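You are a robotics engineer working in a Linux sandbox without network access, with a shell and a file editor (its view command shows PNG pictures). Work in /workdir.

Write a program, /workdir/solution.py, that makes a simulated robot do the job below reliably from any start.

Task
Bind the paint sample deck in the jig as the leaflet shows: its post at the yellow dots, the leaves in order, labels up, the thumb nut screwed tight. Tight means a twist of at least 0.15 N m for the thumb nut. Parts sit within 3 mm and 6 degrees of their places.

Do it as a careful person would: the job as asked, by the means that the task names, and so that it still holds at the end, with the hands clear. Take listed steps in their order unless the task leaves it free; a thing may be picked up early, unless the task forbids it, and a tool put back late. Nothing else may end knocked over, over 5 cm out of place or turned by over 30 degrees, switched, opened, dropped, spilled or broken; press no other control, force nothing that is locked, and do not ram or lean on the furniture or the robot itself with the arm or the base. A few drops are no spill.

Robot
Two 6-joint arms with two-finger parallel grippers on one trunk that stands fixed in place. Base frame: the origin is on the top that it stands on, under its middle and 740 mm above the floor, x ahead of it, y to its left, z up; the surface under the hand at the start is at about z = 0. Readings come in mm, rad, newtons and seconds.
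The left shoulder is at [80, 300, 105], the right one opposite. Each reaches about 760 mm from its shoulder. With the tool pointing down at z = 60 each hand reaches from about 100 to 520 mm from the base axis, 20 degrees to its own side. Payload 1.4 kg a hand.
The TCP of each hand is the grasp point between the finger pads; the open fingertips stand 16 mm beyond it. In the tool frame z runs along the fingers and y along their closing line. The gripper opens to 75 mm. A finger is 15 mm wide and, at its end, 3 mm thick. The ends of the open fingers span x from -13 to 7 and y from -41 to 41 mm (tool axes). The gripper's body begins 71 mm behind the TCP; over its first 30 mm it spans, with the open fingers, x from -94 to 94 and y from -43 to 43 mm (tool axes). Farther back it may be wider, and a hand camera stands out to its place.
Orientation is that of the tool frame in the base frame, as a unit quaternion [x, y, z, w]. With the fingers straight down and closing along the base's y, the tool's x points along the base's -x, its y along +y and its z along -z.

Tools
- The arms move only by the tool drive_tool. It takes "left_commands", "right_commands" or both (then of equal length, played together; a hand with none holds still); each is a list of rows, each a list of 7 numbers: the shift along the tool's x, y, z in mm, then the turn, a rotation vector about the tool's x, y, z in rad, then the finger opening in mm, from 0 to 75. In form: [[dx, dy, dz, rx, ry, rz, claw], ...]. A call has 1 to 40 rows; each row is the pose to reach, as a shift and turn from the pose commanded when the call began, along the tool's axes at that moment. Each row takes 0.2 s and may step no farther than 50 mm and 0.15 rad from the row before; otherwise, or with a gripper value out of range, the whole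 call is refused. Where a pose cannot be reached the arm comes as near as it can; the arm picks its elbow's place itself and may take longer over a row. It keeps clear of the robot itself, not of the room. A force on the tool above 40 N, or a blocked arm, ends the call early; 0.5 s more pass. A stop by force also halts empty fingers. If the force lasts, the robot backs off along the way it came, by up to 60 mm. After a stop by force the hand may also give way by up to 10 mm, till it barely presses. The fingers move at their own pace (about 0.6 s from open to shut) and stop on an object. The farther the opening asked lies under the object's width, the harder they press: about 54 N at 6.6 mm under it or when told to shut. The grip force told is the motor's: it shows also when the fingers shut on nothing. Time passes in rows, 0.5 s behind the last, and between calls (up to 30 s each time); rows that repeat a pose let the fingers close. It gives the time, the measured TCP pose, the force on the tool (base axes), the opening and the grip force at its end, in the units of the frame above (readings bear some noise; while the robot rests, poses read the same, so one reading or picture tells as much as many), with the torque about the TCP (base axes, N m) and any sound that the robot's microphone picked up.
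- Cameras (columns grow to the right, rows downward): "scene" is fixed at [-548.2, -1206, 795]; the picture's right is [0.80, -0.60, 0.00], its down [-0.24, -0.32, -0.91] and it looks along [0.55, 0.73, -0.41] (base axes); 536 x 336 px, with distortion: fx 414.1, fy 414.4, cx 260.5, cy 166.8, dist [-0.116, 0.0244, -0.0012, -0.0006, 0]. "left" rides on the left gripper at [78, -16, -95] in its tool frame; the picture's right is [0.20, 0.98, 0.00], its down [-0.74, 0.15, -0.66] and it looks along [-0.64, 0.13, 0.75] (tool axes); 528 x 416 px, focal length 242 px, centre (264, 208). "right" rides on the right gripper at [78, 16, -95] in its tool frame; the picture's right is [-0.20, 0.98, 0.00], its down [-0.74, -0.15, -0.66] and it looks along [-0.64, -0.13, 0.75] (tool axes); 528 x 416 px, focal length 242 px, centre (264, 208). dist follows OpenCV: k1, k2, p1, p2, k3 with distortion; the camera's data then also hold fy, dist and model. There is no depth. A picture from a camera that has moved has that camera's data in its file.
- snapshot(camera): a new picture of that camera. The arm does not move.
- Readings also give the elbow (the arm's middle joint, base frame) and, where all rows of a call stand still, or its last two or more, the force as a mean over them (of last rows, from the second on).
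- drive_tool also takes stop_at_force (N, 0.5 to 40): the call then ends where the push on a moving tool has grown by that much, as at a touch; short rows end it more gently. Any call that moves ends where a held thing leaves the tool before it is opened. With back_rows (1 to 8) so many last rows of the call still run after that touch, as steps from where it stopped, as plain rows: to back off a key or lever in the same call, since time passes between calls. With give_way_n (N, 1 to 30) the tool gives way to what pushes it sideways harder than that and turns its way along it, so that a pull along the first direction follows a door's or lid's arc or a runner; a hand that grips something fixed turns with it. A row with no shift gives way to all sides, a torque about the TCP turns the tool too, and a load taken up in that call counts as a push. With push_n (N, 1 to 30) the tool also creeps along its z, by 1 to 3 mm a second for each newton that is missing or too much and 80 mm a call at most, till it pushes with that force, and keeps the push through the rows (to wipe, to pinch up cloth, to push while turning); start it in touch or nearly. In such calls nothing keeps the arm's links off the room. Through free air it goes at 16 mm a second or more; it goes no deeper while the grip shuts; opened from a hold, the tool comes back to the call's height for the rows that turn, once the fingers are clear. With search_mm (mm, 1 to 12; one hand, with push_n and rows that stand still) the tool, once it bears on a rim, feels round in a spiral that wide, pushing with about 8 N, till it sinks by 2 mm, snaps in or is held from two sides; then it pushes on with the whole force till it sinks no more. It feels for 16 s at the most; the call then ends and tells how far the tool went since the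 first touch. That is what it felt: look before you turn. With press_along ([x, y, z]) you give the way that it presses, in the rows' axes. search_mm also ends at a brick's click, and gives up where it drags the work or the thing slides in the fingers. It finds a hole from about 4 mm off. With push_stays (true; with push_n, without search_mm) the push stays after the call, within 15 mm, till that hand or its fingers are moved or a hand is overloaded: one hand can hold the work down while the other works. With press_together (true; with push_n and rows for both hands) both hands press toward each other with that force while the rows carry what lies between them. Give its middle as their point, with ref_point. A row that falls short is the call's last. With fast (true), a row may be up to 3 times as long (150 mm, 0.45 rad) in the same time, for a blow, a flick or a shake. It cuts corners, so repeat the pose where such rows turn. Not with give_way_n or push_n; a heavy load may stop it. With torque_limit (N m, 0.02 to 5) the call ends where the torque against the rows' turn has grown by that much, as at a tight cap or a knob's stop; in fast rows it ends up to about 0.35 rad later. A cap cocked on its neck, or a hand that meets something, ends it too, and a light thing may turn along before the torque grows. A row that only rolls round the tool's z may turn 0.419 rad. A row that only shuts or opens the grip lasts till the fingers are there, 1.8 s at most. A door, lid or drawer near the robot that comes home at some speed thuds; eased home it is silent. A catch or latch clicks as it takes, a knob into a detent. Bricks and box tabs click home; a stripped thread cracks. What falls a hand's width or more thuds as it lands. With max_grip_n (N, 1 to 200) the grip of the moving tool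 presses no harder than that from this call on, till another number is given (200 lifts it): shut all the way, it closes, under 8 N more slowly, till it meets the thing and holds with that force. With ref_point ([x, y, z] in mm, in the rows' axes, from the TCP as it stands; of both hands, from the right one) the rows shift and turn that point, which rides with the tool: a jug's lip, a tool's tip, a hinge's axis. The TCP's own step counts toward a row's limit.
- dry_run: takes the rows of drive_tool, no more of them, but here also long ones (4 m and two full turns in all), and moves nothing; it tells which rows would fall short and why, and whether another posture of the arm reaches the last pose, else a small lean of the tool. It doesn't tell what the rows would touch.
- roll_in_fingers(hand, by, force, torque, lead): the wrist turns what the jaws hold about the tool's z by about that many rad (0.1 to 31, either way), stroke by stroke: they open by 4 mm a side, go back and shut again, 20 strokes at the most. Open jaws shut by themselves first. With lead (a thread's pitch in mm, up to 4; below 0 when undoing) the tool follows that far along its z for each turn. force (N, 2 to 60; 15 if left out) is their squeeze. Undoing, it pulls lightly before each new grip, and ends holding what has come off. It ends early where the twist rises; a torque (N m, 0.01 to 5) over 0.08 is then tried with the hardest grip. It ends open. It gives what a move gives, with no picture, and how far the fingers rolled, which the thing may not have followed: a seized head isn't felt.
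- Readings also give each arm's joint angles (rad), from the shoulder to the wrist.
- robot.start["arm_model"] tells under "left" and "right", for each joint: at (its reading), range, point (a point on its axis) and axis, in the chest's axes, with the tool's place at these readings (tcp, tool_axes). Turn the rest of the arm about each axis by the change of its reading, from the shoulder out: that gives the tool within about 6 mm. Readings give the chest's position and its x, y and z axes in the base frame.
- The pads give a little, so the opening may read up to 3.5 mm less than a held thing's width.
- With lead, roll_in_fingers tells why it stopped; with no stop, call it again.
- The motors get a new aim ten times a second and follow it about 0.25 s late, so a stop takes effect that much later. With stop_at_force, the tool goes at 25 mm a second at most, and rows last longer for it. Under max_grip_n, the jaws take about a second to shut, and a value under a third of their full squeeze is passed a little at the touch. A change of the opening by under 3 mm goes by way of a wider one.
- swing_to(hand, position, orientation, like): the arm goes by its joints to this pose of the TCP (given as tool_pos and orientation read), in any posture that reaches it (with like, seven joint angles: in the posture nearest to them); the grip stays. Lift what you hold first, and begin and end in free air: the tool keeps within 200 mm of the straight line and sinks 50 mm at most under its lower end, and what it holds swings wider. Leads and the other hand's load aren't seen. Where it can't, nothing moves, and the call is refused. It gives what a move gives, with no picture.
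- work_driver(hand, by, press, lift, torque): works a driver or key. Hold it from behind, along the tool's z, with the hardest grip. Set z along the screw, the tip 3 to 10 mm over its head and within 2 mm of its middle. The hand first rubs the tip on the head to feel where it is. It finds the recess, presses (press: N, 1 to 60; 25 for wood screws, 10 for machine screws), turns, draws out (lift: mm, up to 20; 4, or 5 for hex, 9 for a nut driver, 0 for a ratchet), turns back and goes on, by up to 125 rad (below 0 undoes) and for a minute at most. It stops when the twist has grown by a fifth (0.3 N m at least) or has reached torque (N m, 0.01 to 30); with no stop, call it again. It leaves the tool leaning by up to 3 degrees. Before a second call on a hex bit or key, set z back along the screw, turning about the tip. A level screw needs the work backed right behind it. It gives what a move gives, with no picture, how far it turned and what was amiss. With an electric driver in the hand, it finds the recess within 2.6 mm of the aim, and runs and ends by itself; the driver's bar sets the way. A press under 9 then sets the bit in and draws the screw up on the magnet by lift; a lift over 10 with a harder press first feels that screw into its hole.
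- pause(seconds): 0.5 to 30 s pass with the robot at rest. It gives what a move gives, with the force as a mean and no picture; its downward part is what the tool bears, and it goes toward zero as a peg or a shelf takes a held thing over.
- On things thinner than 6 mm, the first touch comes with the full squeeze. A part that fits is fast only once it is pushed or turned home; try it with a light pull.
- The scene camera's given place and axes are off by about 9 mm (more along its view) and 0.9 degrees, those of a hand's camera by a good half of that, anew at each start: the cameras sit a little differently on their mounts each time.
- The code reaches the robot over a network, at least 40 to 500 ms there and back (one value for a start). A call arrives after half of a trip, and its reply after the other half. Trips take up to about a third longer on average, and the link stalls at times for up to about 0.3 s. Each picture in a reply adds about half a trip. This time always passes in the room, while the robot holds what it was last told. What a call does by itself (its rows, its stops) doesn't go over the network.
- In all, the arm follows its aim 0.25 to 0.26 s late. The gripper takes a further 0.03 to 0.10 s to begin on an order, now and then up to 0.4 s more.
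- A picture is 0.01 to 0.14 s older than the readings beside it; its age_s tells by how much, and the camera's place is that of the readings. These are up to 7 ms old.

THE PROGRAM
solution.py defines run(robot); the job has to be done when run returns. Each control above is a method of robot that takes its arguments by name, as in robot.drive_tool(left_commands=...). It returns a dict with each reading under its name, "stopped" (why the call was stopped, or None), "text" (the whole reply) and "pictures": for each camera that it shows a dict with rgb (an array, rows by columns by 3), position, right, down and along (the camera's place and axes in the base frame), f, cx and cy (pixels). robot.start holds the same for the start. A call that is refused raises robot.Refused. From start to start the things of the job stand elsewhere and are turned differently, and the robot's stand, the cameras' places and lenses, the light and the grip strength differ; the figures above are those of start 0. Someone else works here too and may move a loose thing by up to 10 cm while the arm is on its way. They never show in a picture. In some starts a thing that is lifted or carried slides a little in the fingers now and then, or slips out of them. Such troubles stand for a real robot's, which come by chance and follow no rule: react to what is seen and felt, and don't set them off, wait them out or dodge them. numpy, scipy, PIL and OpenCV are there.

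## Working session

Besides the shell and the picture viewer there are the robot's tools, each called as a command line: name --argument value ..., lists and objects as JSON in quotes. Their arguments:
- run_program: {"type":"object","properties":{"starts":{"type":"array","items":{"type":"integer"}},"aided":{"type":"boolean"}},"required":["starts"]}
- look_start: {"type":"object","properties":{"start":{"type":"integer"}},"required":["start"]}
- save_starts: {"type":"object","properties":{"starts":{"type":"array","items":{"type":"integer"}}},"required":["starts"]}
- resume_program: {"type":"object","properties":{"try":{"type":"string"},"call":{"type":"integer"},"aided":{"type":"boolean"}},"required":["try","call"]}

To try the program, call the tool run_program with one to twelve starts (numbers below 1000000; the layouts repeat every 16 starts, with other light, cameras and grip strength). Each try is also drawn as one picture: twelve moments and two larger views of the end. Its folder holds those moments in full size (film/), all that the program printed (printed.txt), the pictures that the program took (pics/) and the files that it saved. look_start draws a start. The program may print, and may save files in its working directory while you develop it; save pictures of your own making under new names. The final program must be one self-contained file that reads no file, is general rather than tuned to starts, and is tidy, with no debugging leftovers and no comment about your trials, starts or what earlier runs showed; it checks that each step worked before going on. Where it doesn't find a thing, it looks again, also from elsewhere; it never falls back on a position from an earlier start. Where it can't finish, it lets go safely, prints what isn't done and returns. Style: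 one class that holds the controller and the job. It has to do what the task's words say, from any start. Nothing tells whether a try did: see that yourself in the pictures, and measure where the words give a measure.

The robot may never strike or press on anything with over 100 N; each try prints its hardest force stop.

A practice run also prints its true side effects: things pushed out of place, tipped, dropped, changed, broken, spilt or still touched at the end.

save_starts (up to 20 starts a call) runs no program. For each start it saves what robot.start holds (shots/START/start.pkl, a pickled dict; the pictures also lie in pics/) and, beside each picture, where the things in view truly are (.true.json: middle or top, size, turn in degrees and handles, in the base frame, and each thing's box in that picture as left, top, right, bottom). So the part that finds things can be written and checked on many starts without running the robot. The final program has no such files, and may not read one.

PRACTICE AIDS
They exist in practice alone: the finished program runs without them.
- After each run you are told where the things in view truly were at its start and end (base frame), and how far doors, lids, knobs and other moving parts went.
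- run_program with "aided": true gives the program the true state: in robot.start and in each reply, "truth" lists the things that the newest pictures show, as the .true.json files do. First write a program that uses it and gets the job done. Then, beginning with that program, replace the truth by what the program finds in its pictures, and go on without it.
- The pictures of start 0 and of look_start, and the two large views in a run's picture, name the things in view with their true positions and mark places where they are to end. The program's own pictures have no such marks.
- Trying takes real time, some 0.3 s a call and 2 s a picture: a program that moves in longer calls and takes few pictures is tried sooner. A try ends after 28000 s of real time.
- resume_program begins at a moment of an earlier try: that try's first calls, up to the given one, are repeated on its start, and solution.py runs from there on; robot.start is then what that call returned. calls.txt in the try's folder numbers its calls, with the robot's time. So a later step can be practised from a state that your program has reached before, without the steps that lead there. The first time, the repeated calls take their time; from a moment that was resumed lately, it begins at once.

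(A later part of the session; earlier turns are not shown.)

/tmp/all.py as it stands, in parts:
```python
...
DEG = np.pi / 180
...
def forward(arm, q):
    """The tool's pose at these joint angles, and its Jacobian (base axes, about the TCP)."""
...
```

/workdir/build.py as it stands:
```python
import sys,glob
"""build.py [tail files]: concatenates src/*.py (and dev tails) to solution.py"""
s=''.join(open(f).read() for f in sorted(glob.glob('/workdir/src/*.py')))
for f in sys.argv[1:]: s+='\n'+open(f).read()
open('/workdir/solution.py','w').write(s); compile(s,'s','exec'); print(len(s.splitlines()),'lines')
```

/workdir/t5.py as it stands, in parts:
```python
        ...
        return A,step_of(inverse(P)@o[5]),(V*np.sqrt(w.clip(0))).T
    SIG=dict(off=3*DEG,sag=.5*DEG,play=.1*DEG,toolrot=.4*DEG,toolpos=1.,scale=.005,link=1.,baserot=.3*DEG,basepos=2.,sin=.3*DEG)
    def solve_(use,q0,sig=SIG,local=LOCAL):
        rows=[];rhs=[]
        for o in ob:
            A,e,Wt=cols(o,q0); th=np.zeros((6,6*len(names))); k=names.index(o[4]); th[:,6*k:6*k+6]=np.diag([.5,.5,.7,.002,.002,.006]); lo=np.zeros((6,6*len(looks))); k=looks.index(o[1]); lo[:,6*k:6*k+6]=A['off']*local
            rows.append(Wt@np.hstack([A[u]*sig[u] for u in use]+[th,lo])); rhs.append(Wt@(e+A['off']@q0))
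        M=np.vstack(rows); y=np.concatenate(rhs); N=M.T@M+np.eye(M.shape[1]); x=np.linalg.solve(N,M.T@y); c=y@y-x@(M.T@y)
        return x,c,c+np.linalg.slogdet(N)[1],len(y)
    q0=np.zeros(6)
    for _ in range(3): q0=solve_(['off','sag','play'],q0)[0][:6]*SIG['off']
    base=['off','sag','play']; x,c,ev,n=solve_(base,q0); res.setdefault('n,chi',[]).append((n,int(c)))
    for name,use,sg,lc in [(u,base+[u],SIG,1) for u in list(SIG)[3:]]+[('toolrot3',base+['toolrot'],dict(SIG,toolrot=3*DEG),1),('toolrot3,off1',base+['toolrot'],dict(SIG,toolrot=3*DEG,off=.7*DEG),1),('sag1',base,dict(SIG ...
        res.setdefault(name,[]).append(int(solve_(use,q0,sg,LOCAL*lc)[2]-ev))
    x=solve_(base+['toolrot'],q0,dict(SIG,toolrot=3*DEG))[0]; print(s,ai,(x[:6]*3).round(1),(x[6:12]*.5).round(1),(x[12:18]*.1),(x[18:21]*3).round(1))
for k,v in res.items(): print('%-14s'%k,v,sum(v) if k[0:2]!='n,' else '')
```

```bash
cd /workdir && python3 - <<'E'
s=open('t5.py').read()
s=s.replace("basepos=2.","basepos=15.").replace("solve_(['off','sag','play'],q0)","solve_(['off','sag','play','basepos'],q0)").replace("base=['off','sag','play']","base=['off','sag','play','basepos']")
s=s.replace("for u in list(SIG)[3:]]","for u in list(SIG)[3:] if u!='basepos']").replace("['off','play'],SIG","['off','play','basepos'],SIG").replace("['off','sag'],SIG","['off','sag','basepos'],SIG").replace("('sag1',base,dict(SIG,sag=DEG),1)","('sag.2',base,dict(SIG,sag=.2*DEG),1),('off1.5',base,dict(SIG,off=1.5*DEG),1)")
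s=s.replace("x=solve_(base+['toolrot'],q0,dict(SIG,toolrot=3*DEG))[0]; print(s,ai,(x[:6]*3).round(1),(x[6:12]*.5).round(1),(x[12:18]*.1),(x[18:21]*3).round(1))",
"J=forward(arm,arm.rest)[1]; print(s[5:],ai,(x[:6]*3).round(1),(x[7:11]*.5).round(1),(x[12:18]*.1),(x[18:21]*15).round(0),(J[:3]@(x[:6]*3*DEG)).round(0))")
open('t5.py','w').write(s)
E
python3 t5.py
```

```text
103 0 [ 0.1 -0.8  0.2  0.   0.9 -0.2] [-0.7 -0.1 -0.1 -1. ] [-0.18  0.05  0.05 -0.09  0.02 -0.03] [ 1. -2.  1.] [-1.  2.  4.]
103 1 [ 0.1  0.   0.2 -0.4  0.5 -2.9] [-0.1 -0.1 -0.4 -0.5] [-0.14  0.    0.01 -0.   -0.02 -0.02] [-0.  2.  2.] [ 1. -3. -1.]
105 0 [ 0.1 -1.7  0.4  4.  -0.5  0.1] [-0.9 -0.5 -0.  -1.1] [-0.11  0.02  0.03 -0.08 -0.04 -0.01] [20.  1. -4.] [-19.  -2.  11.]
105 1 [ 0.3  0.6  0.1 -0.2  1.6 -0.3] [ 0.1 -0.3 -0.8  0.1] [-0.11  0.05 -0.04  0.02 -0.01 -0.07] [1. 1. 5.] [ 1. -3. -4.]
107 0 [-0.5 -2.1  0.5 -0.5 -2.3  4.7] [-1.5 -0.4 -0.1 -1. ] [-0.06 -0.    0.02  0.01 -0.09 -0.05] [ 1.  5. -0.] [-1. -7. 10.]
107 1 [ 0.1  0.2 -0.5 -2.7  0.1 -0.7] [ 0.  -0.1 -0.4 -1.4] [-0.16  0.01  0.02  0.06 -0.07 -0.  ] [-13.  -0.   3.] [13.  0. -2.]
110 0 [ 0.5  0.  -0.1  3.2  1.5  0.3] [ 0.2  0.1  0.1 -0.5] [-0.1   0.06  0.01 -0.05 -0.13 -0.02] [12. -1. -3.] [-13.   1.   3.]
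110 1 [-0.1  0.1 -0.2 -3.7  0.1  1.1] [ 0.  -0.1 -0.1 -0.7] [-0.15  0.06  0.01  0.04 -0.06 -0.03] [-16.   0.   2.] [16.  0. -3.]
111 0 [ 0.1 -1.1  0.4 -2.4  0.1 -0.9] [-0.7  0.  -0.1 -0.8] [-0.13  0.02  0.02 -0.08 -0.08  0.01] [-9. -1.  1.] [8. 0. 3.]
111 1 [ 0.6  0.6 -0.7 -2.1  2.1  0.3] [ 0.3 -0.2  0.1 -0.4] [-0.12 -0.03 -0.01 -0.01  0.   -0.04] [-11.   2.   2.] [12. -2. -2.]
96 0 [-0.9 -0.8 -0.   0.9 -2.6  0.3] [-0.7 -0.4 -0.1 -1.1] [-0.15  0.03  0.07 -0.06 -0.06 -0.01] [5. 2. 0.] [-4. -2.  5.]
96 1 [-0.1  1.1 -1.2  5.1  0.3  1.9] [ 0.3 -0.1 -0.7 -0.6] [-0.14 -0.03  0.   -0.01  0.01 -0.06] [16. -1. -4.] [-16.   0.   2.]
98 0 [ 0.1 -1.7  0.9 -2.3 -0.1  1.6] [-0.8 -0.3 -0.1 -1. ] [-0.11  0.01  0.03  0.01 -0.04 -0.02] [-5.  1.  2.] [ 6. -2.  4.]
98 1 [-0.5  0.4  0.2  3.3 -2.   1.7] [ 0.   0.3 -0.8 -0.1] [-0.08  0.01 -0.    0.01  0.01  0.07] [13. -5. -1.] [-14.   4.   0.]
99 0 [ 0.6 -0.6 -0.4  2.4  1.9  1.1] [-0.5 -0.1 -0.1 -1.1] [-0.13  0.07  0.04 -0.07 -0.07 -0.04] [ 9. -1. -2.] [-9.  1.  7.]
99 1 [-0.8  0.4 -0.6 -1.1 -2.2  1.2] [ 0.  -0.2 -0.1 -0.1] [-0.08  0.03 -0.   -0.01 -0.05  0.02] [-6. -3.  3.] [ 7.  3. -1.]
n,chi          [(138, 105), (162, 114), (126, 180), (204, 222), (162, 248), (114, 314), (198, 202), (168, 223), (120, 98), (66, 273), (180, 115), (132, 174), (174, 139), (138, 258), (180, 129), (174, 362)] 
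toolrot        [-11, 2, -7, -14, -21, -27, 3, -1, -13, -6, -21, 3, -21, 5, -10, 0] -139
toolpos        [1, 0, -5, -14, 1, 3, -1, -8, 0, 3, 1, 0, 2, 2, 0, -1] -16
scale          [3, 4, 0, 2, 0, 5, 0, 0, 3, 4, 2, 2, 4, -9, 4, 5] 29
link           [0, 0, 0, 2, -1, 1, -1, 0, 0, 1, -1, -2, 0, 1, 0, 2] 2
baserot        [-23, -32, -41, -45, -108, -5, -38, -32, -19, 1, -34, -16, -33, -56, -39, -12] -532
sin            [2, 6, -2, 1, 0, 5, 0, 1, 2, 4, 2, 3, 4, -10, 4, 6] 28
toolrot3       [-4, 13, -1, -3, -17, -19, 12, 8, -7, 2, -16, 14, -16, 16, -3, 11] -10
toolrot3,off1  [-18, 11, 17, -15, 3, -22, 19, 18, -17, 5, -14, 53, -27, 34, 3, 11] 61
sag.2          [6, 0, 13, 2, 28, 8, 0, 0, 6, 0, 10, 3, 11, 0, 6, -2] 91
off1.5         [-7, -5, -1, -7, 2, -5, -4, -3, -5, -4, -5, 2, -4, -2, -4, -5] -57
nosag          [10, 0, 22, 4, 60, 10, 0, -1, 11, 0, 18, 6, 20, 0, 10, -4] 166
noplay         [22, 15, 2, 25, 0, 30, 10, 22, 13, 0, 12, 22, 0, -2, 12, 5] 188
local2         [7, 15, -13, -37, -37, 2, 10, -2, 3, 0, 1, 0, 2, -23, 5, 13] -54
local.5        [3, 6, 34, 126, 47, 33, 3, 41, 13, 20, 12, 44, 8, 71, 3, 30] 494
```

```bash
cd /workdir && ls && wc -l src/* tails/* lab.py build.py fake.py && cat src/00* src/10_geom.py src/20_shapes.py
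```

```text
base.py
build.py
bundle.py
dev.py
err1.py
err2.py
fake.py
fing.pkl
fr1.py
fr2.py
fr3.py
geo1.py
geo2.py
geo3.py
geo4.py
geo5.py
jig.pkl
kin.py
lab.py
mont.py
obs.pkl
old
pics
runs
shots
solution.py
src
start0
t1.py
t2.py
t3.py
t4.py
t5.py
tab.py
tails
v
zoom.py
  122 src/10_geom.py
   93 src/20_shapes.py
  104 src/30_view.py
   91 src/40_things.py
  189 src/50_arm.py
   76 src/60_see.py
   84 src/62_track.py
   38 tails/collect.py
   16 tails/fr.py
   21 tails/log.py
   39 lab.py
    5 build.py
   19 fake.py
  897 total
"""Binds the paint sample deck: back cover, seven leaves, front cover, washer and thumb nut.

Lengths are in mm, angles in rad, poses are 4 x 4 matrices. The hand cameras fit edge models of the
parts to their pictures; one Kalman filter holds the parts' poses and the errors of arms and cameras.
"""
import itertools
from types import SimpleNamespace

import cv2
import numpy as np
from scipy.spatial import ConvexHull
from scipy.spatial.transform import Rotation

DEG = np.pi / 180
UP = np.array([0.0, 0.0, 1.0])
ORIGIN = np.zeros(3)


# ---------------------------------------------------------------- poses

def turn(vector):
    return cv2.Rodrigues(np.array(vector, float))[0]


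def turn_of(matrix):
    return Rotation.from_matrix(matrix).as_rotvec()


def pose(place=ORIGIN, axes=None):
    T = np.eye(4)
    T[:3, 3] = place
    if axes is not None:
        T[:3, :3] = axes
    return T


def flat(x, y, z, heading=0.0):
    return pose((x, y, z), turn((0, 0, heading)))


def pointing_down(x, y, z, heading=0.0, pitch=0.0):
    """A tool pose whose camera looks along the heading, the fingers leaning forward by the pitch."""
    return flat(x, y, z, heading) @ pose(axes=turn((0, np.pi - pitch, 0)))


def inverse(T):
    return pose(-T[:3, :3].T @ T[:3, 3], T[:3, :3].T)


def carry(T, points):
    return np.asarray(points, float) @ T[:3, :3].T + T[:3, 3]


def nudge(step):
    return pose(step[:3], turn(step[3:]))


def step_of(T):
    return np.concatenate([T[:3, 3], turn_of(T[:3, :3])])


def raised(T, height):
    return pose(height * UP) @ T


def heading_of(T):
    return np.arctan2(T[1, 0], T[0, 0])


def tilt_of(T):
    return np.arccos(np.clip(T[2, 2], -1, 1))


def wrap(angle):
    return (angle + np.pi) % (2 * np.pi) - np.pi


def length(v):
    return np.linalg.norm(v, axis=-1)


def unit(v):
    return v / np.maximum(length(v)[..., None], 1e-9)


# ---------------------------------------------------------------- arm kinematics

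def forward(arm, q):
    """The tool's pose at these joint angles, and its Jacobian (base axes, about the TCP)."""
    R, shift = np.eye(3), ORIGIN
    axes, points = np.empty((6, 3)), np.empty((6, 3))
    for j in range(6):
        axes[j], points[j] = R @ arm.axis[j], R @ arm.point[j] + shift
        R = R @ turn(arm.axis[j] * (q[j] - arm.rest[j]))
        shift = points[j] - R @ arm.point[j]
    T = pose(shift, R) @ arm.home
    return T, np.vstack([np.cross(axes, T[:3, 3] - points).T, axes.T])


def solve(arm, goal, q=None, margin=0.0):
    """Joint angles for a tool pose, kept a margin off their limits, and by how much they miss it."""
    if q is None:
        dx, dy = goal[:2, 3] - arm.point[0, :2]
        bearing = np.arctan2(dy, dx)
        q = arm.rest.copy()
        q[0] = bearing * arm.axis[0, 2]
        q[5] = wrap(heading_of(goal) + np.pi - bearing) * arm.axis[5, 2]
    weight = np.array([1, 1, 1, 200, 200, 200])
    low, high = arm.low + margin, arm.high - margin
    q = np.clip(q, low, high)
    for _ in range(30):
        T, J = forward(arm, q)
        miss = weight * np.concatenate([goal[:3, 3] - T[:3, 3], turn_of(goal[:3, :3] @ T[:3, :3].T)])
        J = J * weight[:, None]
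        step = np.linalg.solve(J.T @ J + 25 * np.eye(6), J.T @ miss)
        J = J * ~(((q <= low) & (step < 0)) | ((q >= high) & (step > 0)))
        step = np.linalg.solve(J.T @ J + 25 * np.eye(6), J.T @ miss)
        q = np.clip(q + step * min(1.0, 0.5 / max(np.abs(step).max(), 1e-9)), low, high)
        if np.abs(step).max() < 5e-5:
            break
    return q, length(miss)


# ---------------------------------------------------------------- edge models

def box(x, y, z):
    return np.array(list(itertools.product(x, y, z)), float)


def ring(x, y, z, radius, n=24):
    a = np.arange(n) * 2 * np.pi / n
    return np.c_[x + radius * np.cos(a), y + radius * np.sin(a), np.full(n, float(z))]


def oblong(x0, x1, y, z=0.0):
    return np.array([(x0, y, z), (x1, y, z), (x1, -y, z), (x0, -y, z)], float)


def make_shape(solids, marks=(), spacing=3.0):
    """Convex solids and outlines on their top, both as (tag, corners), kept as points along their edges."""
    edges, hulls = [], []
    for tag, corners in solids:
        hull = ConvexHull(corners)
        hulls.append((np.unique(hull.equations.round(6), axis=0), hull.points))
        for i, k in itertools.product(range(len(hull.neighbors)), range(3)):
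            j = hull.neighbors[i, k]
            a, b = hull.equations[i, :3], hull.equations[j, :3]
            if tag and i < j and a @ b < 0.9999:
                edges.append((tag, *hull.points[np.delete(hull.simplices[i], k)], a, b, a @ b > 0.94))
    for tag, outline in marks:
        edges += [(tag, p, q, UP, UP, False) for p, q in zip(outline, np.roll(outline, -1, 0))]
    rows = []
    for tag, p, q, a, b, smooth in edges:
        n = max(1, int(length(q - p) / spacing))
        rows += [(tag, p + (q - p) * (i + 0.5) / n, unit(q - p), a, b, smooth) for i in range(n)]
    names = ("tag", "point", "along", "face_a", "face_b", "smooth")
    return SimpleNamespace(solids=hulls, **dict(zip(names, map(np.array, zip(*rows)))))


def hidden_by(shape, points, eye):
    """Which points lie behind one of the shape's solids, seen from the eye (all in the shape's frame)."""
    hidden = np.zeros(len(points), bool)
    for planes, _ in shape.solids:
        rate = (eye - points) @ planes[:, :3].T
        rate = np.where(np.abs(rate) < 1e-9, 1e-9, rate)
        t = -(points @ planes[:, :3].T + planes[:, 3] + 0.05) / rate
        hidden |= np.where(rate < 0, t, 0).max(1).clip(0) < np.where(rate > 0, t, 1).min(1).clip(None, 1)
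    return hidden


def distance_to(shape, points):
    """About how far each point lies outside the shape."""
    return np.min([(points @ planes[:, :3].T + planes[:, 3]).max(1) for planes, _ in shape.solids], axis=0)


def hand_shape(width):
    """The fingers at an opening and the gripper's body, in the tool's frame."""
    solids = [("", box((-70, 8), (-70, 70), (-85, -58)))]
    for side in (1, -1):
        def level(z, far, inner, outer):
            return [(x, side * (width / 2 + y), z) for x, y in ((6.8, inner), (far, inner), (6.8, outer), (far, inner + 1.5))]
        knee = level(-10.2, -28.6, 1.1, 7.4)
        solids += [("finger", np.array(level(16, -3.5, -0.1, 2.8) + [(-15.5, side * (width / 2 + 0.4), 5.2)] + knee)),
                   ("finger", np.array(knee + level(-48, -61, 3.0, 22.8))),
                   ("", np.array(level(-48, -61, 3.0, 22.8) + level(-58, -69, 3.3, 27)))]
    return make_shape(solids)


# A part's frame lies in the middle of its top face, the jig's under its middle; x points to the post.
POST_X, POST_HEIGHT, THICK = 57.0, 36.0, 3.0
JIG_BASE, JIG_BED = 8.0, 24.6
PLATE = ("rim", box((-75, 75), (-23, 23), (-THICK, 0)))
HOLE = ("hole", ring(POST_X, 0, 0, 3.4, 16))
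LEAF = make_shape([PLATE], [HOLE, ("label", oblong(-67.2, -42.8, 20.2))])
FRONT_COVER = make_shape([PLATE], [HOLE, ("label", oblong(-66.7, -43.3, 19.8))])
BACK_COVER = make_shape([
    PLATE, ("post", np.r_[ring(POST_X, 0, 0, 2.5), ring(POST_X, 0, 22, 2.5)]),
    ("post", np.r_[ring(POST_X, 0, 22, 3), ring(POST_X, 0, POST_HEIGHT - 1.3, 3), ring(POST_X, 0, POST_HEIGHT - 0.3, 2)])])
WASHER = make_shape([("rim", np.r_[ring(0, 0, 0, 11, 32), ring(0, 0, -THICK, 11, 32)])], [("hole", ring(0, 0, 0, 3.5, 16))])
NUT = make_shape([("rim", np.r_[ring(0, 0, 0, 13, 32), ring(0, 0, -10, 13, 32)]),
                  ("", np.r_[ring(0, 0, -10, 6), ring(0, 0, -13, 6)])], [("hole", ring(0, 0, 0, 3.0, 16))])


def jig_shape():
    solids = [("base", box((-95, 95), (-44.8, 44.8), (2, JIG_BASE))), ("bed", box((-70.3, 70.3), (-17.9, 17.9), (JIG_BASE, JIG_BED)))]
    for side in (1, -1):
        solids.append(("stop", box((side * 76.3, side * 85.2), (-11.7, 11.7), (JIG_BASE, JIG_BASE + 20.2))))
        for ends, top in (((51.6, 65.1), 25.4), ((-51.5, -65.3), 51.6)):
            profile = ((24, 0), (24, top - 5.2), (27.2, top), (33, top), (33, 0))
            solids.append(("guide", np.array([(x, side * y, JIG_BASE + z) for x in ends for y, z in profile])))
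    return make_shape(solids, [("dot", ring(82.9, side * 30.1, JIG_BASE + 0.1, 8.1, 16)) for side in (1, -1)])


JIG = jig_shape()
cat: 'src/00*': No such file or directory
```

```bash
cd /workdir && cat src/30_view.py src/40_things.py
```

```text
# ---------------------------------------------------------------- pictures (poses in the camera's frame)

def make_view(picture):
    rgb = np.asarray(picture["rgb"], np.float32)[..., :3]
    return SimpleNamespace(rgb=rgb, f=picture["f"], centre=np.array([picture["cx"], picture["cy"]]) - 0.5,
                           size=np.array(rgb.shape[1::-1]), tone=np.sqrt(cv2.GaussianBlur(rgb, (0, 0), 0.6) + 4.0),
                           blocked=np.zeros(rgb.shape[:2], np.uint8), colours={})


def project(view, points):
    return view.f * points[..., :2] / np.maximum(points[..., 2:], 1.0) + view.centre


def in_sight(view, pixels):
    u, v = np.clip(pixels.round(), 0, view.size - 1).astype(int).T
    return ((pixels >= 2) & (pixels < view.size - 3)).all(-1) & (view.blocked[v, u] == 0)


def silhouette(view, shape, T, grow=0):
    """The pixels that a shape covers, grown or shrunk by some."""
    mask = np.zeros_like(view.blocked)
    for _, corners in shape.solids:
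        points = carry(T, corners)
        if points[:, 2].min() > 5:
            cv2.fillConvexPoly(mask, cv2.convexHull((project(view, points) * 16).astype(np.int32)), 1, shift=4)
    disc = cv2.getStructuringElement(cv2.MORPH_ELLIPSE, (2 * abs(grow) + 1,) * 2)
    return (cv2.dilate if grow > 0 else cv2.erode)(mask, disc)


def sample(image, pixels):
    grid = pixels.reshape(-1, pixels.shape[-2], 2).astype(np.float32)
    values = cv2.remap(image, grid, None, cv2.INTER_LINEAR, borderMode=cv2.BORDER_CONSTANT)
    return values.reshape(pixels.shape[:-1] + image.shape[2:])


def visible_edges(view, shape, T, others=()):
    """Indices of the shape's edge points that the camera should see, past other (shape, pose) pairs."""
    eye = inverse(T)[:3, 3]
    to_eye = unit(eye - shape.point)
    a, b = (to_eye * shape.face_a).sum(1), (to_eye * shape.face_b).sum(1)
    points = carry(T, shape.point)
    seen = np.where(shape.smooth, a * b < 0, np.maximum(a, b) > 0.02) & (points[:, 2] > 20)
    seen &= np.abs((to_eye * shape.along).sum(1)) < 0.97
    index = np.flatnonzero(seen & in_sight(view, project(view, points)))
    for other, place in ((shape, T), *others):
        back = inverse(place)
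        index = index[~hidden_by(other, carry(back, points[index]), back[:3, 3])]
    return index


def finger_edges(view, shape, T):
    """The edge points on the outline of the fingers."""
    index = visible_edges(view, shape, T)
    index = index[shape.point[index, 2] > -42]
    u, v = project(view, carry(T, shape.point[index])).round().astype(int).T
    return index[silhouette(view, shape, T, -2)[v, u] == 0]


def match_edges(view, shape, T, index, reach):
    """For each edge point the picture's edge across it, within reach: its pixel, normal and strength."""
    points = carry(T, shape.point[index])
    pixels = project(view, points)
    along = unit(project(view, points + 0.1 * shape.along[index] @ T[:3, :3].T) - pixels)
    normal = along[:, ::-1] * (1, -1)
    offsets = np.arange(-reach - 1.5, reach + 1.6, 0.5)
    line = pixels[:, None] + offsets[:, None] * normal[:, None]
    profile = sum(sample(view.tone, np.clip(line + k * along[:, None], 0, view.size - 1)) for k in (-1.2, 0, 1.2)) / 3
    change = profile[:, 4:] - profile[:, :-4]
    grey = change.mean(2, keepdims=True)
    strength = np.sqrt(grey[..., 0] ** 2 + 2.0 * ((change - grey) ** 2).sum(2))
    left, mid, right = strength[:, :-2], strength[:, 1:-1], strength[:, 2:]
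    offsets = offsets[3:-3]
    score = np.sqrt(mid) * np.exp(-0.5 * (offsets / (0.7 * reach)) ** 2) * ((mid >= left) & (mid > right))
    rows, best = np.arange(len(index)), score.argmax(1)
    left, mid, right = left[rows, best], mid[rows, best], right[rows, best]
    shift = offsets[best] + 0.25 * (right - left) / np.maximum(2 * mid - left - right, 1e-6)
    found = score[rows, best] > 0
    return pixels + np.where(found, shift, 0)[:, None] * normal, normal, np.where(found, mid, 0)


def fit_edges(view, shape, start, spread, reach, select):
    """The shape's pose near a start of known covariance, from the edge points that select(pose) names.

    Gives the pose, the curvature and slope of the picture's cost there, and which points were confirmed.
    """
    T, prior = start, np.linalg.inv(spread)
    for reach in np.maximum(reach * 0.75 ** np.arange(int(np.log(reach / 2) / 0.29) + 3), 2.0):
        index = select(T)
        if len(index) < 10:
            return None
        found, normal, strength = match_edges(view, shape, T, index, reach)
        for _ in range(2):
            points = carry(T, shape.point[index])
            miss = ((project(view, points) - found) * normal).sum(1)
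            rate = np.c_[normal, -(normal * points[:, :2]).sum(1) / points[:, 2]] * (view.f / points[:, 2:]) @ T[:3, :3]
            J = np.c_[rate, np.cross(shape.point[index], rate)]
            weight = (np.minimum(strength, 1) / (1 + (miss / (0.25 * reach)) ** 2) / (0.35 * reach)) ** 2
            curvature, slope = J.T @ (J * weight[:, None]), J.T @ (weight * miss)
            step = -np.linalg.solve(curvature + prior, slope + prior @ step_of(inverse(start) @ T))
            T = T @ nudge(step)
    good = (np.abs(miss) < 0.8) & (strength > 0.45)
    return SimpleNamespace(pose=T, curvature=curvature, slope=slope + curvature @ step, index=index, good=good, quality=good.mean())


# ---------------------------------------------------------------- colours

# Ranges of hue (degrees), saturation and brightness (1 is that of the picture's lighter parts).
COLOURS = {
    "purple": ((255, 295), (0.25, 2), (0.15, 9)), "blue": ((220, 240), (0.3, 2), (0.15, 9)),
    "teal": ((160, 192), (0.35, 2), (0.15, 9)), "green": ((98, 142), (0.28, 2), (0.15, 9)),
    "yellow": ((42, 64), (0.4, 2), (0.5, 9)), "orange": ((14, 31), (0.58, 2), (0.3, 9)),
    "red": ((-12, 12), (0.42, 2), (0.2, 9)), "jig blue": ((204, 221), (0.16, 0.66), (0.1, 9)),
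    "brass": ((41, 66), (0.3, 2), (0.12, 9)), "wood": ((24, 42), (0.22, 0.7), (0.15, 9)),
    "dark": (None, (-1, 0.22), (-1, 0.62)), "white": (None, (-1, 0.24), (0.85, 9))}
LEAF_ORDER = ("purple", "blue", "teal", "green", "yellow", "orange", "red")


def likeness(view, colour):
    """For each pixel, 1 where it has the colour, -1 where not and 0 where the hand is in the way."""
    if not view.colours:
        hue, saturation, brightness = cv2.split(cv2.cvtColor(cv2.GaussianBlur(view.rgb, (0, 0), 0.7), cv2.COLOR_RGB2HSV))
        view.colours["all"] = hue, saturation, brightness / np.percentile(brightness[view.blocked == 0], 75)
    if colour not in view.colours:
        hue, saturation, brightness = view.colours["all"]
        hues, saturations, brightnesses = COLOURS[colour]
        inside = np.minimum(np.minimum(saturation - saturations[0], saturations[1] - saturation) / 0.06,
                            np.minimum(brightness - brightnesses[0], brightnesses[1] - brightness) / 0.08)
        if hues:
            off = np.abs((hue - np.mean(hues) + 180) % 360 - 180)
            inside = np.minimum(inside, (np.ptp(hues) / 2 - off) / 2.5)
        view.colours[colour] = (inside.clip(-1, 1) * (view.blocked == 0)).astype(np.float32)
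    return view.colours[colour]


def colour_score(view, probes, poses):
    """For each pose, how well the picture has the probes' colours (up to 1), and how much of them it shows."""
    score = shown = 0.0
    for colour, weight, points in probes:
        pixels = project(view, points @ poses[:, :3, :3].transpose(0, 2, 1) + poses[:, None, :3, 3])
        score = score + weight * sample(likeness(view, colour), pixels).mean(1)
        shown = shown + abs(weight) * sample((view.blocked == 0).astype(np.float32), pixels).mean(1)
    return score, shown


def scatter(T, spread, n, random):
    """Random poses round a pose."""
    steps = random.multivariate_normal(np.zeros(6), spread, n, method="cholesky")
    poses = np.tile(np.eye(4), (n, 1, 1))
    poses[:, :3, :3], poses[:, :3, 3] = Rotation.from_rotvec(steps[:, 3:]).as_matrix(), steps[:, :3]
    return T @ poses, steps


def colour_fit(view, probes, start, spread, random):
    """The pose near a start at which the colours fit best, by ever narrower random tries."""
    T, prior = start, np.linalg.inv(spread)
    for scale in (1.3, 0.8, 0.5, 0.3, 0.2, 0.1):
        poses, steps = scatter(T, spread * scale ** 2, 250, random)
        off = steps + step_of(inverse(start) @ T)
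        score = colour_score(view, probes, poses)[0] - 0.004 * ((off @ prior) * off).sum(1)
        T = T @ nudge(steps[np.argsort(-score)[:8]].mean(0))
    return T


def grid(x, y, z=0.0):
    return box(np.linspace(*x), y, (z,))


def border(x, y, z=0.0):
    return np.r_[grid((-x + 6, x - 6, 10), (-y, y), z), box((-x, x), np.linspace(-y + 6, y - 6, 5), (z,))]


# Probes: a colour, the weight for (or against) it, and the points at which it should show. The main colour is first.
def leaf_probes(colour):
    return [(colour, 0.45, np.r_[grid((-39, 72, 8), (-20.5, 0, 20.5)), box((-72,), (-18, 0, 18), (0,))]),
            (colour, -0.35, border(78, 26, -1.5)), (colour, -0.1, grid((-64, -46, 2), (-16, -6, 6, 16))),
            ("white", 0.1, grid((-64, -46, 2), (-16, -6, 6, 16)))]


FRONT_PROBES = [*[(colour, 0.08, box((10 * i - 30,), (-14, -5, 5, 14), (0,))) for i, colour in enumerate(LEAF_ORDER)],
                ("white", 0.3, np.r_[grid((39, 72, 4), (-20, -9, 9, 20)), grid((-38, 30, 5), (-20, 20))]),
                ("white", -0.14, grid((-64, -46, 2), (-16, 0, 16)))]
BACK_PROBES = [("dark", 0.45, grid((-72, 72, 9), (-20.5, -8, 8, 20.5))), ("dark", -0.4, border(78, 26.5, -1.5)),
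               ("brass", 0.15, box((POST_X,), (0,), (8, 14, 20, 26, 31)))]
WASHER_PROBES = [("dark", 0.55, np.r_[ring(0, 0, 0, 6, 8), ring(0, 0, 0, 9.5, 12)]), ("dark", -0.45, ring(0, 0, -1.5, 14.5, 16))]
NUT_PROBES = [("brass", 0.55, np.r_[ring(0, 0, 0, 6.5, 8), ring(0, 0, 0, 11, 12), ring(0, 0, -9, 11, 12)]),
              ("brass", -0.45, ring(0, 0, -5, 20, 16))]
JIG_PROBES = [("jig blue", 0.45, np.r_[grid((-91, 68, 9), (-41, -30, 30, 41), JIG_BASE), box((-91, 91), (-15, 0, 15), (JIG_BASE,))]),
              ("jig blue", -0.35, border(100, 50, 4)), ("yellow", 0.2, box((80, 86), (-33, -28, 28, 33), (JIG_BASE,)))]

# The jig, then the parts in the order in which the leaflet stacks them.
THINGS = [("jig", JIG, JIG_PROBES), ("back cover", BACK_COVER, BACK_PROBES),
          *[(colour + " leaf", LEAF, leaf_probes(colour)) for colour in LEAF_ORDER],
          ("front cover", FRONT_COVER, FRONT_PROBES), ("washer", WASHER, WASHER_PROBES), ("thumb nut", NUT, NUT_PROBES)]
```

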